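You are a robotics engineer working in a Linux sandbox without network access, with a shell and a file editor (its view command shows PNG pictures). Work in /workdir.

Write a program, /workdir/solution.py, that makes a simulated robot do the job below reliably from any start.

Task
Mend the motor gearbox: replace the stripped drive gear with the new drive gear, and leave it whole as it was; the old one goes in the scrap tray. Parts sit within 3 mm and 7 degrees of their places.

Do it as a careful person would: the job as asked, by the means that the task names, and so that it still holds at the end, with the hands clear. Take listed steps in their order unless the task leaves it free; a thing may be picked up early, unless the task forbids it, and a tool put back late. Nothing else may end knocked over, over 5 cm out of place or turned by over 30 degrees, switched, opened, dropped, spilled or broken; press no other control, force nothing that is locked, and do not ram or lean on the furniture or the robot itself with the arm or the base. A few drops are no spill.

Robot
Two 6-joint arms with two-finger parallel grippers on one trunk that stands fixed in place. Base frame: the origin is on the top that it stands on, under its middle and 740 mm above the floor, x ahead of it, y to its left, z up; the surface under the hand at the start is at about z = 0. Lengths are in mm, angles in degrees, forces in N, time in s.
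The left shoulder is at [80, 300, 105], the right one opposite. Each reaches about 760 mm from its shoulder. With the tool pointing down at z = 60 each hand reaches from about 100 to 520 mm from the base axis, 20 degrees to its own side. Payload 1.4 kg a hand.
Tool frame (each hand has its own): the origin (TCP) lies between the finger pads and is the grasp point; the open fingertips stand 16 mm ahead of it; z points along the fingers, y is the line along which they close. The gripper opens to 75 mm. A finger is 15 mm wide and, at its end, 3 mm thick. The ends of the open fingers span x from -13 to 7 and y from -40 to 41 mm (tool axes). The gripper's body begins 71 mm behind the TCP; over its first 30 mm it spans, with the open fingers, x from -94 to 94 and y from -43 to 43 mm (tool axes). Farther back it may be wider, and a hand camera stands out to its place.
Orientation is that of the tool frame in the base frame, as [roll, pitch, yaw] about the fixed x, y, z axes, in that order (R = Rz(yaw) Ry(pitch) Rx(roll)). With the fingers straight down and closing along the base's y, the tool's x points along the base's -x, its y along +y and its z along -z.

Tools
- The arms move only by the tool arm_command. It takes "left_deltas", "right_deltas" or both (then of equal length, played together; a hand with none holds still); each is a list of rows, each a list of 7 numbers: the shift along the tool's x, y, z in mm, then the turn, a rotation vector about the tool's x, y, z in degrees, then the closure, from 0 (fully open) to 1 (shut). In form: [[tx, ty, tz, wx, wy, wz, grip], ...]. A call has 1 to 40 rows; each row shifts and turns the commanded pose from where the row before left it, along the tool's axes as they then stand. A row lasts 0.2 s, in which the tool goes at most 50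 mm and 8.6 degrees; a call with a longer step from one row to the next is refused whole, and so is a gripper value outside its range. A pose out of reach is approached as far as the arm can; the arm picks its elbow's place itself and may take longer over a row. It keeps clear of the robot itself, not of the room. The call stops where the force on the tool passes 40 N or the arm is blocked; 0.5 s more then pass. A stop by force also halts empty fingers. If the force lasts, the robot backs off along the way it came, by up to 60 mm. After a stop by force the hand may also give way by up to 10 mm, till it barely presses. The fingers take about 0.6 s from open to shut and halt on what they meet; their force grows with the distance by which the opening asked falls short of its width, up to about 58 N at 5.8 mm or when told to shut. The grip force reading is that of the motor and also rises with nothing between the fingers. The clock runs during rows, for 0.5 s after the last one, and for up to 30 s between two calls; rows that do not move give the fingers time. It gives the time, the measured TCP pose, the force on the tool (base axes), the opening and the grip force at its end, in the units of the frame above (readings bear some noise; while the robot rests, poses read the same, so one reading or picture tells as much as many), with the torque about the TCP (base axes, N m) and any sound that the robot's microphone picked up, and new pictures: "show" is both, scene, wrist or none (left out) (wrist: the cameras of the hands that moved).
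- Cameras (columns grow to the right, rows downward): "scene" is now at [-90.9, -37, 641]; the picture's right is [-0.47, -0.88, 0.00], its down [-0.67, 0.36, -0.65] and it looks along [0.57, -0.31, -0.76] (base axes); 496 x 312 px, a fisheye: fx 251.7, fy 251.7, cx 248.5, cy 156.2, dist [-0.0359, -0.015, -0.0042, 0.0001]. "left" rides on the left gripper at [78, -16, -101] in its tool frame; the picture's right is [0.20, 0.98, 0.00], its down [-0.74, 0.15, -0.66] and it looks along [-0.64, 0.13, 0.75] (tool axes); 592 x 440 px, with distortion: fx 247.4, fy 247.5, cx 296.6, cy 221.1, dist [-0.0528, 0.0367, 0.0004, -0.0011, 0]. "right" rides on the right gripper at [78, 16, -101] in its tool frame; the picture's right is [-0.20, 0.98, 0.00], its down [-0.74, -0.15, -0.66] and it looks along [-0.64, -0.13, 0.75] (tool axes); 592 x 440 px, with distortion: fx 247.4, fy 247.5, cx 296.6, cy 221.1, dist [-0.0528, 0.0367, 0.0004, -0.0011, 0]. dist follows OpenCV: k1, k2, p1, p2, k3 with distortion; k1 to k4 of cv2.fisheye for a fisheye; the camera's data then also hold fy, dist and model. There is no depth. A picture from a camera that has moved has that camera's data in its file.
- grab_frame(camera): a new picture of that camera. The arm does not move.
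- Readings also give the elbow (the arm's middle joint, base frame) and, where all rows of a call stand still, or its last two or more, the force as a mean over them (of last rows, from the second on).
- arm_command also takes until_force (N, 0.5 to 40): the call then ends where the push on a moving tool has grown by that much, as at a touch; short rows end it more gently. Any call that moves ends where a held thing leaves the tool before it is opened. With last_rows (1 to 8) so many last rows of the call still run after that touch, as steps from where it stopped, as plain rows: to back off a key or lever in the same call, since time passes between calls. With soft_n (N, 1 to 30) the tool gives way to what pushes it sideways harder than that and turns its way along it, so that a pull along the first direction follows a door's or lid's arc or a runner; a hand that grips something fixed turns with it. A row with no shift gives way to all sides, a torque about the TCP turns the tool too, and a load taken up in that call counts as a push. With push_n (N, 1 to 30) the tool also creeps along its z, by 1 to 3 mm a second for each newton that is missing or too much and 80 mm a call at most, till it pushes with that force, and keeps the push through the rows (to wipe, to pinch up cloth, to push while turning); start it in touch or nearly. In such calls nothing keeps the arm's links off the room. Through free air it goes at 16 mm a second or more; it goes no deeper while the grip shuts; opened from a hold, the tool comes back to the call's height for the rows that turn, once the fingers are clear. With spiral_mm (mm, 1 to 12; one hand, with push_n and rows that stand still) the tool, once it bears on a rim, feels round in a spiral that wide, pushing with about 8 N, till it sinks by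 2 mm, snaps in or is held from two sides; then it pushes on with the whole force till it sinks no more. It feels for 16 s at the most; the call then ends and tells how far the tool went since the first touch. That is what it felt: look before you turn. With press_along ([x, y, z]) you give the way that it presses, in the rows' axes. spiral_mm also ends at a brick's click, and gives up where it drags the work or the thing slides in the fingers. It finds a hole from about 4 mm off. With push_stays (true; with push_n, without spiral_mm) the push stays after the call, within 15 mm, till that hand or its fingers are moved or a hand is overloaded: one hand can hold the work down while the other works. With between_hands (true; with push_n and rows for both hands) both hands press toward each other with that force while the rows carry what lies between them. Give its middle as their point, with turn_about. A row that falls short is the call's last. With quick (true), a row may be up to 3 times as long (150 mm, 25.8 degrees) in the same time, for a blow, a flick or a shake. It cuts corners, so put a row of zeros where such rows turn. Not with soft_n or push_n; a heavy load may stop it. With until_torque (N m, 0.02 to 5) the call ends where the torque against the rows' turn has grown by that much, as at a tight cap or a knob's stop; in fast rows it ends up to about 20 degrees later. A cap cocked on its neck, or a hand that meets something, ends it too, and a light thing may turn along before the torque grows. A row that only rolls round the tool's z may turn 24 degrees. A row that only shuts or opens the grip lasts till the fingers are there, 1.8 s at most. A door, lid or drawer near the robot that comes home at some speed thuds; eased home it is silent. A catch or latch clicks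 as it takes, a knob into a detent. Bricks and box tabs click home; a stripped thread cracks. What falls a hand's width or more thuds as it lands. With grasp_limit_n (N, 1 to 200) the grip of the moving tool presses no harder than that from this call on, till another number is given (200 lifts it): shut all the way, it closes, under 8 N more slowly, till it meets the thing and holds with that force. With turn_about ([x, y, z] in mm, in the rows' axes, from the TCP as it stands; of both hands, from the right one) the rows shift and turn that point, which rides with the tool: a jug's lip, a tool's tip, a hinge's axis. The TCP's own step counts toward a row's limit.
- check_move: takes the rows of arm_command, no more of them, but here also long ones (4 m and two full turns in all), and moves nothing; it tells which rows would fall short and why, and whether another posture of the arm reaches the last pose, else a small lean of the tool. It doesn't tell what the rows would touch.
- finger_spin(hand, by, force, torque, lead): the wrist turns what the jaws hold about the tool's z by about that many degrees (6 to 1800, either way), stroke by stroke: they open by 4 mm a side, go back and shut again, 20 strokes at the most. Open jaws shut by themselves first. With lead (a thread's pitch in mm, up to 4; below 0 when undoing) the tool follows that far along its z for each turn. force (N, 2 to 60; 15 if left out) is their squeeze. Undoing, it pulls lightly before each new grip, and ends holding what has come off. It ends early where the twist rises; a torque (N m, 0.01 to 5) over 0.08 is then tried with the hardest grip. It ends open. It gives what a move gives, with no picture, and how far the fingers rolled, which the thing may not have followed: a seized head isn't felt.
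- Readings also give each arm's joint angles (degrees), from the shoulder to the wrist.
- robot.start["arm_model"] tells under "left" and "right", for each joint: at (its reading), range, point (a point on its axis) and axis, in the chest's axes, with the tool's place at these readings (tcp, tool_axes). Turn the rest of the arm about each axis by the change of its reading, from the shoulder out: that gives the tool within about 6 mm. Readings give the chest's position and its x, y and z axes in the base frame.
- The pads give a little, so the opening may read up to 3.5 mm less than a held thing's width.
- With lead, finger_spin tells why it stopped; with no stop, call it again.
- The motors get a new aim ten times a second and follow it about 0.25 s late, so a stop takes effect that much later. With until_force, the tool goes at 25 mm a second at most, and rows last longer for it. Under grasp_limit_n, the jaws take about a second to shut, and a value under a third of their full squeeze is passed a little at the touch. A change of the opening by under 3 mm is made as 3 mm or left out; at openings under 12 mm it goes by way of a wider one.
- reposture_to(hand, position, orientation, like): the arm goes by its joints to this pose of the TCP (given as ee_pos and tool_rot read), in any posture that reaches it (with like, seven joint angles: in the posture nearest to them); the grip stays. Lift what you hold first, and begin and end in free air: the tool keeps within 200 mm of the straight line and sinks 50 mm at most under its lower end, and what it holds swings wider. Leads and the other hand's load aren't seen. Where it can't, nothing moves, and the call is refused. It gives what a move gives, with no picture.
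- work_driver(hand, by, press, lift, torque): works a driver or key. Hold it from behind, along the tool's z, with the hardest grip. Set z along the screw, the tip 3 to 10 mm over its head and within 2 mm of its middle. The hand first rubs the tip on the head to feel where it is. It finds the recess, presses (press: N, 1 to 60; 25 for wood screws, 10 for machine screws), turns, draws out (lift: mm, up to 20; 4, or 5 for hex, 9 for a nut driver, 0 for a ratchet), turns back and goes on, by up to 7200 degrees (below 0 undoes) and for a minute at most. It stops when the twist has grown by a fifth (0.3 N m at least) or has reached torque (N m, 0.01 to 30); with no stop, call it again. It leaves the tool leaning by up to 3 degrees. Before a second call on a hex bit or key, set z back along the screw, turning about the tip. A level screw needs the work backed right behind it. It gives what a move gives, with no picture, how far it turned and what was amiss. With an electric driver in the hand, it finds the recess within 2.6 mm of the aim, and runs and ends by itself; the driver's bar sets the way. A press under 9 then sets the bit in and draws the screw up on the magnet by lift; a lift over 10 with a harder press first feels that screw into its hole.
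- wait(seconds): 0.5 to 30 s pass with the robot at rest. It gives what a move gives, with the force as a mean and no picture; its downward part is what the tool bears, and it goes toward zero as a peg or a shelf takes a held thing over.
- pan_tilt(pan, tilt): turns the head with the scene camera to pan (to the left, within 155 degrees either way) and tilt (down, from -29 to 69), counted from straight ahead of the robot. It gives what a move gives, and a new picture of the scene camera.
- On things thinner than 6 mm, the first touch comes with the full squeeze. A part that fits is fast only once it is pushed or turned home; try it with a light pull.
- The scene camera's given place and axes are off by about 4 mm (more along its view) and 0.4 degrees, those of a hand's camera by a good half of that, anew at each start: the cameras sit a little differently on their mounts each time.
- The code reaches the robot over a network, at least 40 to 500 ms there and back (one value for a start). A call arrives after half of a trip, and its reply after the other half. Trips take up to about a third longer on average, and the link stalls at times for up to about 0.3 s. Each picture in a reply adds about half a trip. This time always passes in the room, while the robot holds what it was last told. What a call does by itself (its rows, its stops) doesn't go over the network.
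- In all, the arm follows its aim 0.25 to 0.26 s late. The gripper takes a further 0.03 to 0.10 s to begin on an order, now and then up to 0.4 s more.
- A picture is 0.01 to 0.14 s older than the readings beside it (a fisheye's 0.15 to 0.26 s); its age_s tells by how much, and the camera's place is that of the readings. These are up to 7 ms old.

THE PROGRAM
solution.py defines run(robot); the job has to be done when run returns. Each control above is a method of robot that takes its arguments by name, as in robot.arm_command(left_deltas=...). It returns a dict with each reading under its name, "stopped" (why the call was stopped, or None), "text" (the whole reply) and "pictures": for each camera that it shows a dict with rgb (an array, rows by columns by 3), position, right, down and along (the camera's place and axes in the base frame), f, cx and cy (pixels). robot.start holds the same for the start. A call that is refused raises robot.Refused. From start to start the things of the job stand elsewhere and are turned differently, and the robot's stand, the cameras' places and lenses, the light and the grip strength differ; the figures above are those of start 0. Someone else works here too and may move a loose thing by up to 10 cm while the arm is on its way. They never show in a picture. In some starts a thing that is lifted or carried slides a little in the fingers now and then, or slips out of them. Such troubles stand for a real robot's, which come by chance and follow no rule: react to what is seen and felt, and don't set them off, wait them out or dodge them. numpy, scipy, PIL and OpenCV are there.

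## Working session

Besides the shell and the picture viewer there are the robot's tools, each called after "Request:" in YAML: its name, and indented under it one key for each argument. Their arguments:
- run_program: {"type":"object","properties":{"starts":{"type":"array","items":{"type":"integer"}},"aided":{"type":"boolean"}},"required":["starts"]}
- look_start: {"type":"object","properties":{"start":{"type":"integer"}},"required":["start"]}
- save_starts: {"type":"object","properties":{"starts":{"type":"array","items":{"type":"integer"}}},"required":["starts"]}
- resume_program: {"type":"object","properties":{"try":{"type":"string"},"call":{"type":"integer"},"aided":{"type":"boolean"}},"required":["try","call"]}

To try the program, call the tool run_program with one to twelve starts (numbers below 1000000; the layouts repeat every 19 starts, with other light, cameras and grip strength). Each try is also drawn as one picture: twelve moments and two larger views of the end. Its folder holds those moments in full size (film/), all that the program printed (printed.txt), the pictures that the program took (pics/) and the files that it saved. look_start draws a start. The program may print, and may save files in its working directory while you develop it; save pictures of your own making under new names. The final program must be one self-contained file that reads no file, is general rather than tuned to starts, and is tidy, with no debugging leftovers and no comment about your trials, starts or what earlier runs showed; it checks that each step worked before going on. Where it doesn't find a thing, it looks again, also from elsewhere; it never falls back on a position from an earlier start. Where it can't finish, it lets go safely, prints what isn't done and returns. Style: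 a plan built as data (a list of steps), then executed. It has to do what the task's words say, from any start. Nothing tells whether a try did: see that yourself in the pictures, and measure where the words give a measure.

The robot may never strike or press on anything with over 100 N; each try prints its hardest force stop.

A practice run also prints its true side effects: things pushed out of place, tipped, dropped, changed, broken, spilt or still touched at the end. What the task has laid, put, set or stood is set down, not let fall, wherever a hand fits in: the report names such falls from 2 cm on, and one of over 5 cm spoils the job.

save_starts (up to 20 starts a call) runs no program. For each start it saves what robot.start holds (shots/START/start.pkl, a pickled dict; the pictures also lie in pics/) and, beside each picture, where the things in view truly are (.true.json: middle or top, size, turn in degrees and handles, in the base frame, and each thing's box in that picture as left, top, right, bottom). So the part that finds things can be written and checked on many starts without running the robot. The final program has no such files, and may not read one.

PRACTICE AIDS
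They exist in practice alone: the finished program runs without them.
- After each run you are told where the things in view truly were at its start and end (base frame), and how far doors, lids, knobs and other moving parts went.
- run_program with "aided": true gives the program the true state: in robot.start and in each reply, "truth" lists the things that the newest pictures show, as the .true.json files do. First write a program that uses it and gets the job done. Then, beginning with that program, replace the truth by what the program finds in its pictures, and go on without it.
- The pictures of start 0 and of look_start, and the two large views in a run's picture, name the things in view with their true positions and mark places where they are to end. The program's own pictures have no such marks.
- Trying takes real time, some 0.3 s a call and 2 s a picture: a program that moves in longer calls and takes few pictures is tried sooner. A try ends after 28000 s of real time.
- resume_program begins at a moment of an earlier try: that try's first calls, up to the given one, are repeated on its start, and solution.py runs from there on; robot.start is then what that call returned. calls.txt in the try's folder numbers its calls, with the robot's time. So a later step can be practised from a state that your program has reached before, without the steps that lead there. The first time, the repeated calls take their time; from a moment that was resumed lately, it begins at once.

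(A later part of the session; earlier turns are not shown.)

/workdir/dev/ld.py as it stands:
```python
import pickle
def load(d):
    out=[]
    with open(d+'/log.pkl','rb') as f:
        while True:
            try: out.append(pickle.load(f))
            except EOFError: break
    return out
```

```bash
cd /workdir && cat src/d_view.py src/e_belief.py
```

```text
# ----------------------------------------------------------------------------- pictures

class View:
    """One picture with its lens; `blinds` are convex bodies that hide what lies behind them."""

    def __init__(self, picture, blinds=()):
        self.focal = np.array([picture["f"], picture["fy"]])
        self.centre = np.array([picture["cx"], picture["cy"]]) - 0.5
        self.dist = np.asarray(picture["dist"], float)
        self.fisheye = picture["model"] == "fisheye"
        self.blinds = list(blinds)
        rgb = np.asarray(picture["rgb"], np.float32)
        self.size = np.array(rgb.shape[1::-1])
        self.smooth = cv2.GaussianBlur(rgb, (0, 0), 0.6)
        self.tones = {}

    def tone(self, blur):
        if blur not in self.tones:
            self.tones[blur] = cv2.GaussianBlur(tone(self.smooth), (0, 0), blur)
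        return self.tones[blur]

    def project(self, points):
        k = self.dist
        if self.fisheye:
            radius = np.maximum(np.hypot(points[..., 0], points[..., 1]), 1e-9)
            angle = np.arctan2(radius, points[..., 2])
            flat = points[..., :2] * (angle * np.polyval([*k[::-1], 1], angle ** 2) / radius)[..., None]
        else:
            x, y = (np.clip(points[..., i] / np.maximum(points[..., 2], 1.0), -2, 2) for i in (0, 1))
            r2 = x * x + y * y
            gain = 1 + r2 * (k[0] + r2 * (k[1] + r2 * k[4]))
            flat = np.stack([x * gain + 2 * k[2] * x * y + k[3] * (r2 + 2 * x * x),
                             y * gain + 2 * k[3] * x * y + k[2] * (r2 + 2 * y * y)], axis=-1)
        return self.centre + self.focal * flat

    def inside(self, pixels, margin=5):
        return ((pixels > margin) & (pixels < self.size - 1 - margin)).all(axis=-1)

    @staticmethod
    def read(image, pixels):
        pixels = pixels.astype(np.float32)
        return cv2.remap(image, pixels[..., 0], pixels[..., 1], cv2.INTER_LINEAR,
                         borderMode=cv2.BORDER_REPLICATE)


def cast(rays, shapes, poses):
    """The distance and the tone of the first solid that each ray meets."""
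    depth = np.full(len(rays), np.inf)
    tones = np.tile(TONES["table"][0], (len(rays), 1))
    for solids, pose in zip(shapes, poses):
        eye, local = inverse(pose)[:3, 3], rays @ pose[:3, :3]
        for solid in solids:
            ahead = solid.middle - eye
            near = np.flatnonzero(local @ ahead > np.sqrt(max(ahead @ ahead - solid.bound ** 2, 0)))
            if len(near):
                at, plane = entry(solid.planes, eye, local[near], solid.hollow)
                nearer = at < depth[near]
                depth[near[nearer]] = at[nearer]
                tones[near[nearer]] = TONES[solid.colour][np.minimum(plane[nearer], 1)]
    return depth, tones


class Edges:
    """Pieces of edge in the camera's frame, each with the step of tone expected across it."""

    def __init__(self, view, points, runs, steps, body, line):
        self.points, self.step, self.body, self.line = points, steps, body, line
        self.pixels = view.project(points)
        self.slopes = np.stack([view.project(points + axis) - self.pixels for axis in 0.1 * np.eye(3)],
                               axis=-1) / 0.1
        along = np.einsum("nij,nj->ni", self.slopes, runs)
        self.normal = unit(along[:, ::-1] * (-1, 1))
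        self.length = np.linalg.norm(along, axis=1)

    def motion(self, twists):
        """Pixels moved for a unit of each parameter, given each body's (shift, turn) for it."""
        twist = twists[self.body]
        moved = twist[:, :, :3] + np.cross(twist[:, :, 3:], self.points[:, None])
        return self.slopes @ moved.transpose(0, 2, 1)

    def likeness(self, view, moves, gap, chosen=slice(None)):
        """How like the expected steps of tone those in the picture are, from -1 to 1."""
        image, pixels = view.tone(gap / 2), self.pixels[chosen] + moves
        aside, step = gap * self.normal[chosen], self.step[chosen]
        seen = view.read(image, pixels + aside) - view.read(image, pixels - aside)
        return 2 * (seen * step).sum(-1) / ((seen ** 2).sum(-1) + (step ** 2).sum(-1) + 0.01)

    def match(self, view, spread):
        """For each piece, the offset along its normal to the likeliest edge, and its worth."""
        offsets = np.arange(-np.ceil(2.5 * spread) - 2, np.ceil(2.5 * spread) + 2.1, 0.5)
        line = self.pixels[:, None] + offsets[None, :, None] * self.normal[:, None]
        along = (self.normal[:, ::-1] * (1, -1))[:, None]
        profile = sum(view.read(view.smooth, line + s * along) for s in (-1, 0, 1)) / 3
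        strength = np.linalg.norm(profile[:, 3:-1] - profile[:, 1:-3], axis=-1)
        before, peak, after = strength[:, :-2], strength[:, 1:-1], strength[:, 2:]
        tones = tone(profile)
        seen, step = tones[:, 6:] - tones[:, :-6], self.step[:, None]
        agree = (seen * step).sum(-1) / np.sqrt(((seen ** 2).sum(-1) + 0.003) * ((step ** 2).sum(-1) + 0.003))
        sure = np.clip(np.linalg.norm(step, axis=-1) / 0.3, 0, 1)
        worth = (1 - sure) * 0.6 + sure * np.clip(agree, 0, 1) ** 2
        worth = worth * peak ** 2 / (peak ** 2 + 100) * ((peak >= before) & (peak > after))
        best = (worth * np.exp(-0.5 * (offsets[3:-3] / spread) ** 2)).argmax(axis=1)
        at = np.arange(len(best)), best
        bend = np.minimum(before[at] - 2 * peak[at] + after[at], -1e-6)
        return offsets[3:-3][best] + 0.25 * np.clip((before[at] - after[at]) / bend, -1, 1), worth[at]


def pieces(shapes, poses):
    """All pieces of edge of the shapes: their middles, runs, bodies and lines."""
    points, runs, owners = [], [], []
    for body, (solids, pose) in enumerate(zip(shapes, poses)):
        eye = inverse(pose)[:3, 3]
        for solid in solids:
            for middles, steps in solid.samples(eye):
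                points.append(carry(pose, middles))
                runs.append(steps @ pose[:3, :3].T)
                owners.append(np.tile((body, len(owners)), (len(steps), 1)))
    return np.vstack(points), np.vstack(runs), *np.vstack(owners).T


def sight(view, shapes, poses):
    """The edges that the shapes would show at these poses in the camera's frame."""
    points, runs, body, line = pieces(shapes, poses)
    kept = np.flatnonzero((points[:, 2] > 20) & view.inside(view.project(points)))
    rays, distance = unit(points[kept]), np.linalg.norm(points[kept], axis=1)
    clear = cast(rays, shapes, poses)[0] > distance - 1.2
    for planes in view.blinds:
        clear &= entry(planes, np.zeros(3), rays)[0] > distance
    kept, rays, distance = kept[clear], rays[clear], distance[clear]
    aside = unit(np.cross(rays, runs[kept])) * 1.3 / view.focal[0]
    (depth_a, tone_a), (depth_b, tone_b) = (cast(unit(rays + s * aside), shapes, poses) for s in (1, -1))
    clear = np.maximum(depth_a, depth_b) > distance - 3
    kept = kept[clear]
    edges = Edges(view, points[kept], runs[kept], (tone_a - tone_b)[clear], body[kept], line[kept])
    edges.kept = kept
    return edges


def twists_of(place, values):
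    """Each body's motion in the camera's frame for a unit of each parameter."""
    backs = np.array([inverse(pose) for pose in place(values)])
    change = np.array([place(values + step) for step in 0.01 * np.eye(len(values))]) @ backs - np.eye(4)
    return change[:, :, (0, 1, 2, 2, 0, 1), (3, 3, 3, 1, 2, 0)].transpose(1, 0, 2) / 0.01


def search(view, see, place, mean, cov, rng):
    """The likeliest parameters within the whole doubt `cov`, by narrowing random trials."""
    values, spread, weigh = mean, cov, np.linalg.inv(cov)
    edges = None
    for gap in (6, 6, 4, 4, 3, 2, 2):
        if edges is None:
            edges = see(place(values))
            weight = edges.length * np.clip(np.linalg.norm(edges.step, axis=1), 0, 0.5)
            if weight.sum() < 5:
                break
            chosen = rng.choice(len(weight), 250, p=weight / weight.sum())
            motion = edges.motion(twists_of(place, values))[chosen].reshape(-1, len(mean))
            seen = motion.T @ motion / len(chosen)
        if np.sqrt((seen * spread).sum()) < max(gap / 3, 1.5):
            continue
        trials = rng.standard_normal((1200, len(mean))) @ np.linalg.cholesky(spread).T
        trials[0] = 0
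        moves = (trials @ motion.T).reshape(len(trials), -1, 2)
        off = values + trials - mean
        score = edges.likeness(view, moves, gap, chosen).mean(axis=1) - 0.003 * ((off @ weigh) * off).sum(axis=1)
        best = trials[np.argsort(-score)[:40]]
        step = best[:6].mean(axis=0)
        scatter = ((best - step) @ seen * (best - step)).sum(axis=1).mean()
        values, edges = values + step, None
        spread = np.linalg.inv(weigh + seen * 6 / max(scatter, 0.5 * gap ** 2))
    return values


@dataclass
class Fit:
    values: np.ndarray
    cov: np.ndarray
    shown: np.ndarray  # for each body, the pixels of edge that it should show
    found: np.ndarray  # and the share of them that the picture bears out
    edges: Edges


def refine(view, see, place, mean, cov, values, spreads=(3, 2, 1.3, 1, 0.8)):
    """Settles the parameters on the picture's edges, as a Kalman update of (mean, cov)."""
    weigh, twists = np.linalg.inv(cov), twists_of(place, values)
    for spread in spreads:
        edges = see(place(values))
        if len(edges.body) < 10:
            return Fit(mean, cov, np.zeros(len(twists)), np.zeros(len(twists)), edges)
        offset, worth = edges.match(view, spread)
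        slope = np.einsum("ni,nik->nk", edges.normal, edges.motion(twists))
        share = edges.length / (4 + np.bincount(edges.line, edges.length)[edges.line] / 12)
        change = np.zeros(len(values))
        for _ in range(4):
            miss = offset - slope @ change
            weight = share * worth / (1 + (miss / (0.7 * spread)) ** 2) ** 2 / 0.5 ** 2
            gain = weigh + slope.T @ (slope * weight[:, None])
            change = np.linalg.solve(gain, slope.T @ (weight * offset) + weigh @ (mean - values))
        values = values + change
    edges.miss, edges.weight, edges.worth = miss, weight, worth
    clear = edges.length * np.clip(np.linalg.norm(edges.step, axis=1) / 0.3, 0.1, 1)
    shown = np.bincount(edges.body, clear, len(twists))
    found = np.bincount(edges.body, clear * (np.abs(miss) < 1.0) * (worth > 0.25), len(twists))
    return Fit(values, np.linalg.inv(gain), shown, found / np.maximum(shown, 1), edges)


# ----------------------------------------------------------------------------- belief

class Belief:
    """Blocks of corrections to the arms and to the things' places, with their joint covariance."""

    def __init__(self):
        self.mean, self.cov = np.zeros(0), np.zeros((0, 0))

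    def add(self, doubt):
        self.mean = np.r_[self.mean, np.zeros(len(doubt))]
        self.cov = block_diag(self.cov, np.diag(np.square(doubt, dtype=float)))
        return np.arange(len(self.mean) - len(doubt), len(self.mean))

    def blur(self, block, doubt):
        self.cov[block, block] += np.square(doubt)

    def fade(self, block, keep, doubt):
        """Keeps the share `keep` of what was learnt about a block that strays by `doubt`."""
        keep = np.broadcast_to(keep, len(block))
        self.mean[block] *= keep
        self.cov[block] *= keep[:, None]
        self.cov[:, block] *= keep
        self.blur(block, np.sqrt(1 - keep ** 2) * doubt)

    def part(self, chosen):
        return self.mean[chosen], self.cov[np.ix_(chosen, chosen)]

    def learn(self, chosen, mean, cov):
        """Takes in a better estimate of the chosen entries."""
        old_mean, old_cov = self.part(chosen)
        gain = np.linalg.solve(old_cov, self.cov[chosen]).T
        self.mean = self.mean + gain @ (mean - old_mean)
        self.cov = self.cov + gain @ (cov - old_cov) @ gain.T
        self.cov = (self.cov + self.cov.T) / 2

    def observe(self, slopes, seen, doubt):
        """Takes in measurements that are linear in the state."""
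        gain = np.linalg.solve(slopes @ self.cov @ slopes.T + np.diag(np.square(doubt)), slopes @ self.cov).T
        self.mean = self.mean + gain @ (seen - slopes @ self.mean)
        self.cov = self.cov - gain @ slopes @ self.cov


def flat(shift, yaw=0.0):
    """The doubt about a thing that stands on a level face."""
    return np.maximum((shift, shift, 0.05, 0.02, 0.02, yaw), 0.02)


class Thing:
    """A rigid thing at the place `seat` on its parent: another thing, a hand, or None for the bench."""

    def __init__(self, name, belief):
        self.name, self.shape, self.belief = name, SHAPES[name], belief
        self.block = belief.add(np.ones(6))
        self.parent, self.seat = None, None

    def put(self, parent, seat, doubt):
        self.parent, self.seat = parent, seat
        self.belief.fade(self.block, 0.0, np.asarray(doubt, float))

    def pose(self, state=None):
        state = self.belief.mean if state is None else state
        local = self.seat @ nudge(state[self.block])
        return local if self.parent is None else self.parent.pose(state) @ local

    def blocks(self):
        """The entries of the belief that its pose depends on."""
        return self.block if self.parent is None else np.r_[self.block, self.parent.blocks()]
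```

```bash
cd /workdir && cat src/f_arm.py
```

```text
# ----------------------------------------------------------------------------- arms

class Stuck(Exception):
    """A step that could not be done."""


FINGER = np.array([(-50.9, 2.2, -35), (-17.8, 0, 2.2), (-5.3, 0, 16), (5.1, 0, 16),  # its outline, y from the pad
                   (5.7, 2.6, 16.2), (5.9, 7.4, -11.4), (6.1, 20.5, -43)])
FINGER_HULLS = (np.array([(-17.8, 0, 2.2), (-5.3, 0, 16), (5.7, 0, 16), (5.7, 2.6, 16.2), (-5.3, 2.6, 16),
                          (5.9, 7.4, -11.4), (5.9, 0, -11.4), (-30, 0, -11.4), (-30, 3, -11.4)]),
                np.array([(5.9, 7.4, -11.4), (5.9, 0, -11.4), (-30, 0, -11.4), (-30, 3, -11.4),
                          (6.3, 26, -56), (6.3, 0, -56), (-66, 0, -56), (-66, 6, -56)]))
PALM = np.array([(x, y, z) for x in (-70, 14) for y in (-70, 70) for z in (-140, -50)], float)
FULL_WIDTH = 75.0
JOINTS = [0, 1, 3, 4, 5, 6]
OFFSET_DOUBT = (0.6, 0.7, 0.7, 2.5, 2.2, 2.2)  # degrees between the motors' readings and the links
SLACK_DOUBT = np.array((0.2, 0.15, 0.2, 0.25, 0.25, 0.25))  # and the part of that which comes and goes
SLACK_TRAVEL = np.array((0.6, 15, 15, 15, 1, 1))  # degrees of a joint's motion in which its slack changes
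FRICTION = (0.2, 0.42, 0.52, 0.38, 0.28, 0.33)  # degrees by which a joint trails its command
STIFFNESS = np.array((80, 80, 80, 10, 10, 10))  # N m a radian


class Arm:
    """One arm: where its tool truly is, and how to get it to a true pose in spite of its soft joints."""

    def __init__(self, robot, side, belief):
        self.robot, self.side, self.belief = robot, side, belief
        model, chest = robot.start["arm_model"][side], np.array(robot.start["chest position"])
        self.rest, self.limits = np.array(model["at"])[JOINTS], np.array(model["range"])[JOINTS]
        self.points, self.axes = np.array(model["point"])[JOINTS] + chest, unit(np.array(model["axis"])[JOINTS])
        self.tip = frame(model["tcp"] + chest, Rotation.from_matrix(np.array(model["tool_axes"]).T).as_matrix())
        sign = 1 if side == "left" else -1
        self.mount = frame((78, -16 * sign, -99.5), turn((0, 0, 90 - 11.72 * sign)) @ turn((-41.05, 0, 0)))
        self.offsets, self.shift = belief.add(OFFSET_DOUBT), belief.add((3, 3, 3))
        self.slack = belief.add(SLACK_DOUBT)
        self.servo = Belief()
        self.friction, self.droop, self.load = (self.servo.add(doubt) for doubt in ([0.1] * 6, [0.15] * 6, [0.0]))
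        self.servo.mean[self.friction] = FRICTION
        self.joints, self.closure, self.held = None, 0.0, None
        self.note(robot.start)
        self.aim = self.reading
        self.lever = self.chain(self.joints)[1][:3]

    def chain(self, joints):
        """The tool's pose at these joint angles, and its motion for a degree of each."""
        pose, points, axes = np.eye(4), np.empty((6, 3)), np.empty((6, 3))
        for i, (point, axis) in enumerate(zip(self.points, self.axes)):
            points[i], axes[i] = pose[:3, :3] @ point + pose[:3, 3], pose[:3, :3] @ axis
            rotation = turn(axis * (joints[i] - self.rest[i]))
            pose = pose @ frame(point - rotation @ point, rotation)
        pose = pose @ self.tip
        return pose, np.vstack([np.radians(np.cross(axes, pose[:3, 3] - points)).T, axes.T])

    def solve(self, pose, joints):
        """The joint angles of a pose, from near `joints`; None where there are none."""
        scale = np.array((1, 1, 1, 3, 3, 3))
        for _ in range(25):
            reached, motion = self.chain(joints)
            miss, motion = scale * gap_between(reached, pose), scale[:, None] * motion
            if np.linalg.norm(miss) < 0.01:
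                return joints
            step = np.linalg.solve(motion.T @ motion + 0.003 * np.eye(6), motion.T @ miss)
            joints = joints + step * min(1, 25 / np.abs(step).max())
        return None

    def errors(self, state):
        """The joint offsets and the shift that take the readings to the truth."""
        return state[self.offsets] + state[self.slack], state[self.shift] - self.lever @ state[self.offsets]

    def pose(self, state=None):
        offsets, shift = self.errors(self.belief.mean if state is None else state)
        return shifted(self.chain(self.joints + offsets)[0], shift)

    def blocks(self):
        return np.r_[self.offsets, self.shift, self.slack]

    def joints_for(self, pose, near, margin=1.0):
        """The readings at which the tool truly has this pose; None if it is out of reach."""
        offsets, shift = self.errors(self.belief.mean)
        joints = self.solve(shifted(pose, -shift), near + offsets)
        if joints is None or (np.abs(joints - offsets - self.limits.mean(axis=1))
                              > np.ptp(self.limits, axis=1) / 2 - margin).any():
            return None
        return joints - offsets

    def polar(self, point):
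        """A point's heading from the arm's foot, and its distance."""
        away = point[:2] - self.points[0, :2]
        return heading(away), float(np.linalg.norm(away))

    def note(self, reply):
        side, before = self.side, self.joints
        self.reading = frame(reply[f"{side}_ee_pos"],
                             Rotation.from_euler("xyz", reply[f"{side}_tool_rot"], degrees=True).as_matrix())
        rough = np.array(reply[f"{side}_joint angles"])[JOINTS]
        fine = self.solve(self.reading, rough)
        self.joints = rough if fine is None else fine
        self.width, self.force = reply[f"{side}_grip_width"], np.array(reply[f"{side}_contact_force"])
        self.picture = reply["pictures"].get(side)
        if before is not None:
            self.belief.fade(self.slack, 0.97 * np.exp(-np.abs(self.joints - before) / SLACK_TRAVEL), SLACK_DOUBT)

    def send(self, aims, look=False, **options):
        """Plays commanded poses, one to a row. Tells whether they all ran."""
        for first in range(0, len(aims), 40):
            rows = []
            for aim in aims[first:first + 40]:
                step = inverse(self.aim) @ aim
                rows.append([*step[:3, 3].tolist(), *turn_of(step[:3, :3]).tolist(), self.closure])
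                self.aim = aim
            show = "wrist" if look and first + 40 >= len(aims) else "none"
            reply = self.robot.arm_command(**{f"{self.side}_deltas": rows}, show=show, **options)
            self.note(reply)
            if reply["stopped"] or "out of reach" in reply["text"]:
                self.aim = self.reading
                return False
        return True

    def bear(self, weight):
        """From now on the hand bears about this weight."""
        self.servo.fade(self.load, 0.0, 0.2 * weight)
        self.servo.mean[self.load] = weight

    def lead(self, joints, lean):
        """How far each joint's command must lead it, for a unit of each of the servo's figures."""
        give = self.chain(joints)[1][2] * np.degrees(np.degrees(1e-3)) / STIFFNESS
        return np.c_[np.diag(lean), np.eye(6), give]

    def command(self, joints, lean, press=0.0):
        lead = self.lead(joints, lean)
        return joints + lead @ self.servo.mean - lead[:, -1] * press

    def go(self, *goals, pace=35.0, press=None, **options):
        """Takes the tool through true poses, easing in and out; it ends pressing down by `press` newtons."""
        knots = [self.pose(), *goals]
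        gaps = [gap_between(a, b) for a, b in zip(knots, knots[1:])]
        ends = np.cumsum([0, *(max(np.linalg.norm(g[:3]), 6 * np.linalg.norm(g[3:]), 1e-6) for g in gaps)])
        aims, joints, lean, done, start = [], self.joints, np.zeros(6), 0.0, self.joints
        while done < ends[-1]:
            done = min(ends[-1], done + min(pace, 5 + 0.8 * done, 1.2 + 0.45 * (ends[-1] - done)))
            leg = np.searchsorted(ends, done) - 1
            pose = toward(knots[leg], knots[leg + 1], (done - ends[leg]) / (ends[leg + 1] - ends[leg]))
            wanted = self.joints_for(pose, joints, margin=-2.0)
            if wanted is None:
                raise Stuck(f"the {self.side} hand cannot reach {pose[:3, 3].round()}")
            lean, joints = np.clip(lean + (wanted - joints) / 0.1, -1, 1), wanted
            aims.append(self.chain(self.command(joints, lean))[0])
        if press:
            aims += [self.chain(self.command(joints, lean, share * press))[0] for share in (0.5, 1)]
        arrived = self.send(aims, **options)
        if arrived and press is None:
            asked = self.command(joints, lean)
            self.servo.blur(self.droop, 0.06 + 0.015 * np.minimum(np.abs(joints - start), 10))
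            self.servo.observe(self.lead(joints, lean), asked - self.joints, np.where(np.abs(lean) > 0.9, 0.13, 0.5))
        return arrived

    def grip(self, width, look=False):
        """Lets the joints go slack where they are, then opens or shuts the fingers."""
        rest = self.chain(self.command(self.joints, np.zeros(6)))[0]
        self.closure = float(np.clip(1 - width / FULL_WIDTH, 0, 1))
        return self.send([rest] * 4, look)

    def snap(self):
        """A picture from where the hand now rests."""
        if self.picture is None:
            self.picture = self.robot.grab_frame(camera=self.side)["pictures"][self.side]
        return self.picture

    def view(self):
        back = inverse(self.mount)
        hulls = [(hull + (0, self.width / 2, 0)) * (1, side, 1) for hull in FINGER_HULLS for side in (1, -1)]
        return View(self.snap(), [ConvexHull(carry(back, hull)).equations - (0, 0, 0, 1.2) for hull in [*hulls, PALM]])

    def eye(self, state=None):
        return self.pose(state) @ self.mount

    def find_mount(self, rng):
        """Finds how the camera sits on the hand from the outline of the open fingers."""
        view, points, runs, lines = View(self.snap()), [], [], []
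        for side in (1, -1):
            corners = (FINGER + (0, self.width / 2, 0)) * (1, side, 1)
            for start, end in zip(corners, corners[1:]):
                count = 2 + int(np.linalg.norm(end - start) / 3)
                points += [start + (end - start) * (i + 0.5) / count for i in range(count)]
                runs += [(start - end) * side / count] * count
                lines += [len(lines)] * count
        steps, lines = np.tile((0.5, 0, 0), (len(lines), 1)), np.array(lines)

        def see(poses):
            return Edges(view, carry(poses[0], points), runs @ poses[0][:3, :3].T, steps, 0 * lines, lines)

        def place(values):
            return [inverse(self.mount @ nudge(values))]

        mean, cov = np.zeros(6), np.diag((2.5, 2.5, 2.5, 0.25, 0.25, 0.25)) ** 2
        fit = max((refine(view, see, place, mean, cov, search(view, see, place, mean, cov, rng)) for _ in range(2)),
                  key=lambda fit: fit.found[0])
        if fit.found[0] > 0.65:
            self.mount = self.mount @ nudge(fit.values)
        return fit.found[0] > 0.65
```

```bash
cd /workdir && cat dev/e5.py dev/dbg.py dev/vz.py dev/mk.sh
```

```text
class Bench:
    def __init__(s, robot):
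        s.robot = robot; s.belief = Belief(); s.rng = np.random.default_rng(0)
        s.left, s.right = Arm(robot, 'left', s.belief), Arm(robot, 'right', s.belief)
        s.things = {n: Thing(n, s.belief) for n in SHAPES}
    def look(s, arm, tag=''):
        t0 = time.process_time()
        view = arm.view(); back = inverse(arm.eye())
        things = [t for t in s.things.values() if t.seat is not None and view.inside(view.project(carry(back @ t.pose(), [so.middle for so in t.shape])), -150).any() and (back @ t.pose())[2, 3] > 0]
        if arm.held: s.belief.blur(arm.held.block, (.3, .1, .3, .3, .3, .1))
        chosen = np.unique(np.concatenate([arm.blocks()] + [t.blocks() for t in things])); shapes = [t.shape for t in things]
        def place(values):
            x = s.belief.mean.copy(); x[chosen] = values; back = inverse(arm.eye(x))
            return [back @ t.pose(x) for t in things]
        see = lambda poses: sight(view, shapes, poses)
        mean, cov = s.belief.part(chosen); before = arm.pose()
        fit = refine(view, see, place, mean, cov, search(view, see, place, mean, cov, s.rng))
        q = fit.found @ fit.shown / max(fit.shown.sum(), 1)
        if q > 0.4: s.belief.learn(chosen, fit.values, fit.cov)
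        say('LOOK', s.robot.n, tag, 'q %.2f' % q, ' '.join('%s %d %.2f' % (t.name, a, b) for t, a, b in zip(things, fit.shown, fit.found) if a > 5), 'moved', gap_between(before, arm.pose()), 'held', s.belief.mean[arm.held.block] if arm.held else '')
        cv2.imwrite('v%03d.jpg' % s.robot.n, overlay(arm.picture, fit.edges))
        keep('look', dict(n=s.robot.n, tag=tag, side=arm.side, pic=arm.picture, mount=arm.mount, width=arm.width, eye=arm.eye(), joints=arm.joints, truth=dict(s.robot.truth),
                          things={t.name: (t.pose(), getattr(t.parent, 'name', getattr(t.parent, 'side', None))) for t in s.things.values() if t.seat is not None}))
        return fit
def above(p, h): return shifted(p, UP * h)
def run(robot):
    robot = Spy(robot); B = Bench(robot); L = B.left; T = B.things; tr = robot.truth
    say('mount', L.find_mount(B.rng), B.right.find_mount(B.rng))
    up = lambda n: upright(*tr[n]['centre'][:2], tr[n]['yaw'])
    T['case'].put(None, up('drill gear case'), flat(1, 1)); T['board'].put(None, up('strip-down board'), flat(1, 1))
    T['spares'].put(None, up('spares board'), flat(1, 1)); T['new gear'].put(T['spares'], frame((0, -4.6, 17)), flat(.7))
    T['rest'].put(T['board'], frame((7.8, 62, 0)), flat(2, 0.3))
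    for n, p in PARTS.items():
        if n != 'new gear': T[n].put(T['case'], frame((p.x, 0, p.z)), (.3, .3, .1, .4, .4, .02) if n == 'armature' else flat(.5, .5 * (n == 'cover')))
    def at(p, pitch, back=0, course=None):
        c = L.polar(p)[0] if course is None else course
        return frame(p - back * bearing(c), tool_axes(c, pitch))
    def goto(*g, tag='', **k):
        ok = L.go(*g, look=True, **k); e = gap_between(g[-1], L.pose()); B.look(L, tag); say('   servo err', e, 'servo', L.servo.mean); return ok
    def settle(g, tol=0.8, n=3):
        for i in range(n):
            e = gap_between(g(), L.pose())
            if np.linalg.norm(e[:3]) < tol: break
            goto(g(), tag='settle')
        say('   settled', gap_between(g(), L.pose()))
    def grasp_of(name, pitch, course=None):
        t = T[name].pose(); R = tool_axes(L.polar(t[:3, 3])[0] if course is None else course, pitch)
        p = t[:3, 3] - R @ (1, 0, 14); p[2] = t[2, 3] + PARTS[name].toe - (R @ (5.7, 0, 16))[2]
        return inverse(t) @ frame(p, R)
    def via(p, z): c, r = L.polar(p[:3, 3]); return frame(np.r_[L.points[0, :2], z] + bearing(c) * np.clip(r, 230, 330), tool_axes(c, 58))
    def travel(g, z=215, tag='over'):
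        a, b = via(L.pose(), z), via(g, z)
        goto(a, via(toward(a, b, .5), z), b, g, tag=tag)
    def pick(name, grasp, lift, rise, z=215):
        t = T[name]; g = lambda: t.pose() @ grasp
        L.closure = max(0, 1 - (PARTS[name].width + 18) / 75)
        travel(above(g(), rise), z, tag='over ' + name); goto(g(), tag='at ' + name); settle(g, 1.0)
        before = t.pose(); L.grip(0, True); say('grip', L.width)
        t.put(L, inverse(L.pose()) @ before, (1, 1, .5, 1, 1, 1)); L.held = t; B.look(L, 'held')
        L.bear(PARTS[name].weight); g = above(L.pose(), lift); goto(above(L.pose(), lift / 2), pace=8, tag='lifting'); goto(g, pace=8, tag='lifted')
        if gap_between(g, L.pose())[2] < -3: goto(g, tag='lifted more')
    def place(name, parent, seat, hover, rise, z=215):
        t = T[name]; g = lambda h=0: above(T[parent].pose() @ seat, h) @ inverse(t.pose()) @ L.pose()
        travel(g(hover + 25), z); goto(g(hover), tag='hover'); settle(lambda: g(hover))
        if hover > 20: goto(g(hover - 15), pace=5, tag='in')
        goto(g(), pace=5, press=PARTS[name].weight + 1.5, tag='down'); say('seat err', gap_between(T[parent].pose() @ seat, t.pose()))
        w = inverse(T[parent].pose()) @ t.pose(); L.bear(0); L.grip(PARTS[name].width + 18, True); L.held = None
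        t.put(T[parent], upright(*w[:2, 3], heading(w[:3, 0]), w[2, 3] if name == 'armature' else seat[2, 3]), (1, 1, 2, 1, 1, .02) if name == 'armature' else flat(1, 2 if name == 'cover' else 0)); B.look(L, 'released')
        goto(above(L.pose(), rise), pace=15, tag='left')
    def spot(name, parent, x, y, z):
        w = carry(T[parent].pose(), (x, y, z)); turnby = L.polar(w)[0] - heading(L.pose()[:3, 1]) + 90
        return inverse(T[parent].pose()) @ upright(*w[:2], heading(T[name].pose()[:3, 0]) + turnby, z)
    G = T['case'].pose()[:3, 3]; Bd = T['board'].pose()[:3, 3]
    def survey(z):
        travel(at(G + UP * (z + 50), 60, 70), tag='survey')
        for c, d, h, p in ((25, 75, 0, 55), (-25, 75, 0, 65)): goto(at(G + UP * (z + h), p, d + 20 * (z > 140), L.polar(G)[0] + c), tag='survey')
        goto(at(G + UP * (z + 50), 60, 70), tag='survey')
    goto(at(Bd + UP * 140, 75, -40), tag='board')
    travel(at(G + UP * 170, 60, 100), 225)
    L.go(at(G + UP * 230, 58, 70))
    pick('coil', grasp_of('coil', 56), 95, 75, 235)
    place('coil', 'board', spot('coil', 'board', -95, 50, BOARD_TOP), 10, 60, 240)
    survey(170)
    pick('armature', grasp_of('armature', 60), 66, 70, 225)
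    place('armature', 'rest', spot('armature', 'rest', 0, 0, 19), 52, 70, 225)
    survey(125)
    pick('cover', grasp_of('cover', 75, heading(T['case'].pose()[:3, 0])), 50, 48)
    place('cover', 'board', spot('cover', 'board', -75, -18, BOARD_TOP), 10, 60, 225)
    survey(115)
    for n, x, y in (('bearing', 110, 70), ('ratchet', 105, 20), ('spacer', 100, -25), ('old gear', 45, -25)):
        pick(n, grasp_of(n, 80), 112 - PARTS[n].z, 112 - PARTS[n].z, 190)
        place(n, 'board', spot(n, 'board', x, y, BOARD_TOP), 8, 25, 190)
        if n != 'ratchet': survey(115)
    L.go(via(L.pose(), 215))
# ---- development only
import pickle, time
np.set_printoptions(suppress=True, linewidth=200, precision=2)
LOGF = None
def say(*a):
    with open('notes.txt', 'a') as f: print(*a, file=f)
def keep(tag, item):
    with open('log.pkl', 'ab') as f: pickle.dump((tag, item), f)
class Spy:
    def __init__(s, robot): s._r = robot; s.start = robot.start; s.Refused = robot.Refused; s.n = 0; s.last = robot.start; s.truth = {}; s._t(robot.start)
    def _t(s, r):
        for t in r.get('truth', []): s.truth[t['name']] = t
    def __getattr__(s, k):
        f = getattr(s._r, k)
        def call(**kw):
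            r = f(**kw); s.n += 1; s.last = r; s._t(r)
            rows = kw.get('left_deltas') or kw.get('right_deltas') or []
            side = 'right' if 'right_deltas' in kw else 'left'
            say(f'  #{s.n} {k} {len(rows)}', {a: b for a, b in kw.items() if 'deltas' not in a and b != 'none'}, 't', r.get('time_s'), side, r.get(side + '_ee_pos'), 'F', r.get(side + '_contact_force'), 'w', r.get(side + '_grip_width'), r.get(side + '_grasp_force'), r.get('stopped') or '',
                [l for l in r['text'].split('\n') if not re.match(r'(left|right)_|time_s|chest|head pan', l)][:6] if r.get('stopped') or 'reach' in r['text'] or 'sound' in r['text'] or 'spiral_mm' in kw else '')
            return r
        return call
def overlay(pic, edges, sc=2, flip=True):
    im = cv2.resize(np.ascontiguousarray(pic['rgb'][:, :, ::-1]), None, fx=sc, fy=sc, interpolation=cv2.INTER_CUBIC)
    miss = getattr(edges, 'miss', np.zeros(len(edges.pixels))); worth = getattr(edges, 'worth', np.ones(len(edges.pixels)))
    for p, m, w in zip(edges.pixels, miss, worth):
        c = (0, 255, 0) if abs(m) < 1 and w > 0.25 else (255, 0, 255)
        q = np.round((p + 0.5) * sc - 0.5).astype(int); k = 2 if sc >= 2 else 1
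        if 0 <= q[0] < im.shape[1] and 0 <= q[1] < im.shape[0]: im[q[1]:q[1] + k, q[0]:q[0] + k] = c
    return np.ascontiguousarray(im[::-1, ::-1]) if flip and pic['model'] != 'fisheye' else im
import sys,os,glob
src=''.join(open(f).read() for f in sorted(glob.glob('/workdir/src/[a-z]_*.py')))+open('/workdir/dev/dbg.py').read()
exec(compile(src,'src','exec'))
from ld import load
def campose(p):
    return frame(p['position'],Rotation.from_matrix(np.array([p['right'],p['down'],p['along']]).T).as_matrix())
def toolpose(r,side): return frame(r[side+'_ee_pos'],Rotation.from_euler('xyz',r[side+'_tool_rot'],degrees=True).as_matrix())
def tile(ims,cols,out):
    h=max(i.shape[0] for i in ims); w=max(i.shape[1] for i in ims)
    ims=[np.pad(i,((0,h-i.shape[0]),(0,w-i.shape[1]),(0,0))) for i in ims]
    while len(ims)%cols: ims.append(np.zeros_like(ims[0]))
    cv2.imwrite(out,np.vstack([np.hstack(ims[i:i+cols]) for i in range(0,len(ims),cols)]))
class Fake:
    def __init__(s,n): s.start=pickle.load(open(f'/workdir/shots/{n}/start.pkl','rb'))
#!/bin/bash
cd /workdir; cat src/[a-f]_*.py dev/dbg.py dev/$1.py > solution.py; python -m py_compile solution.py
```

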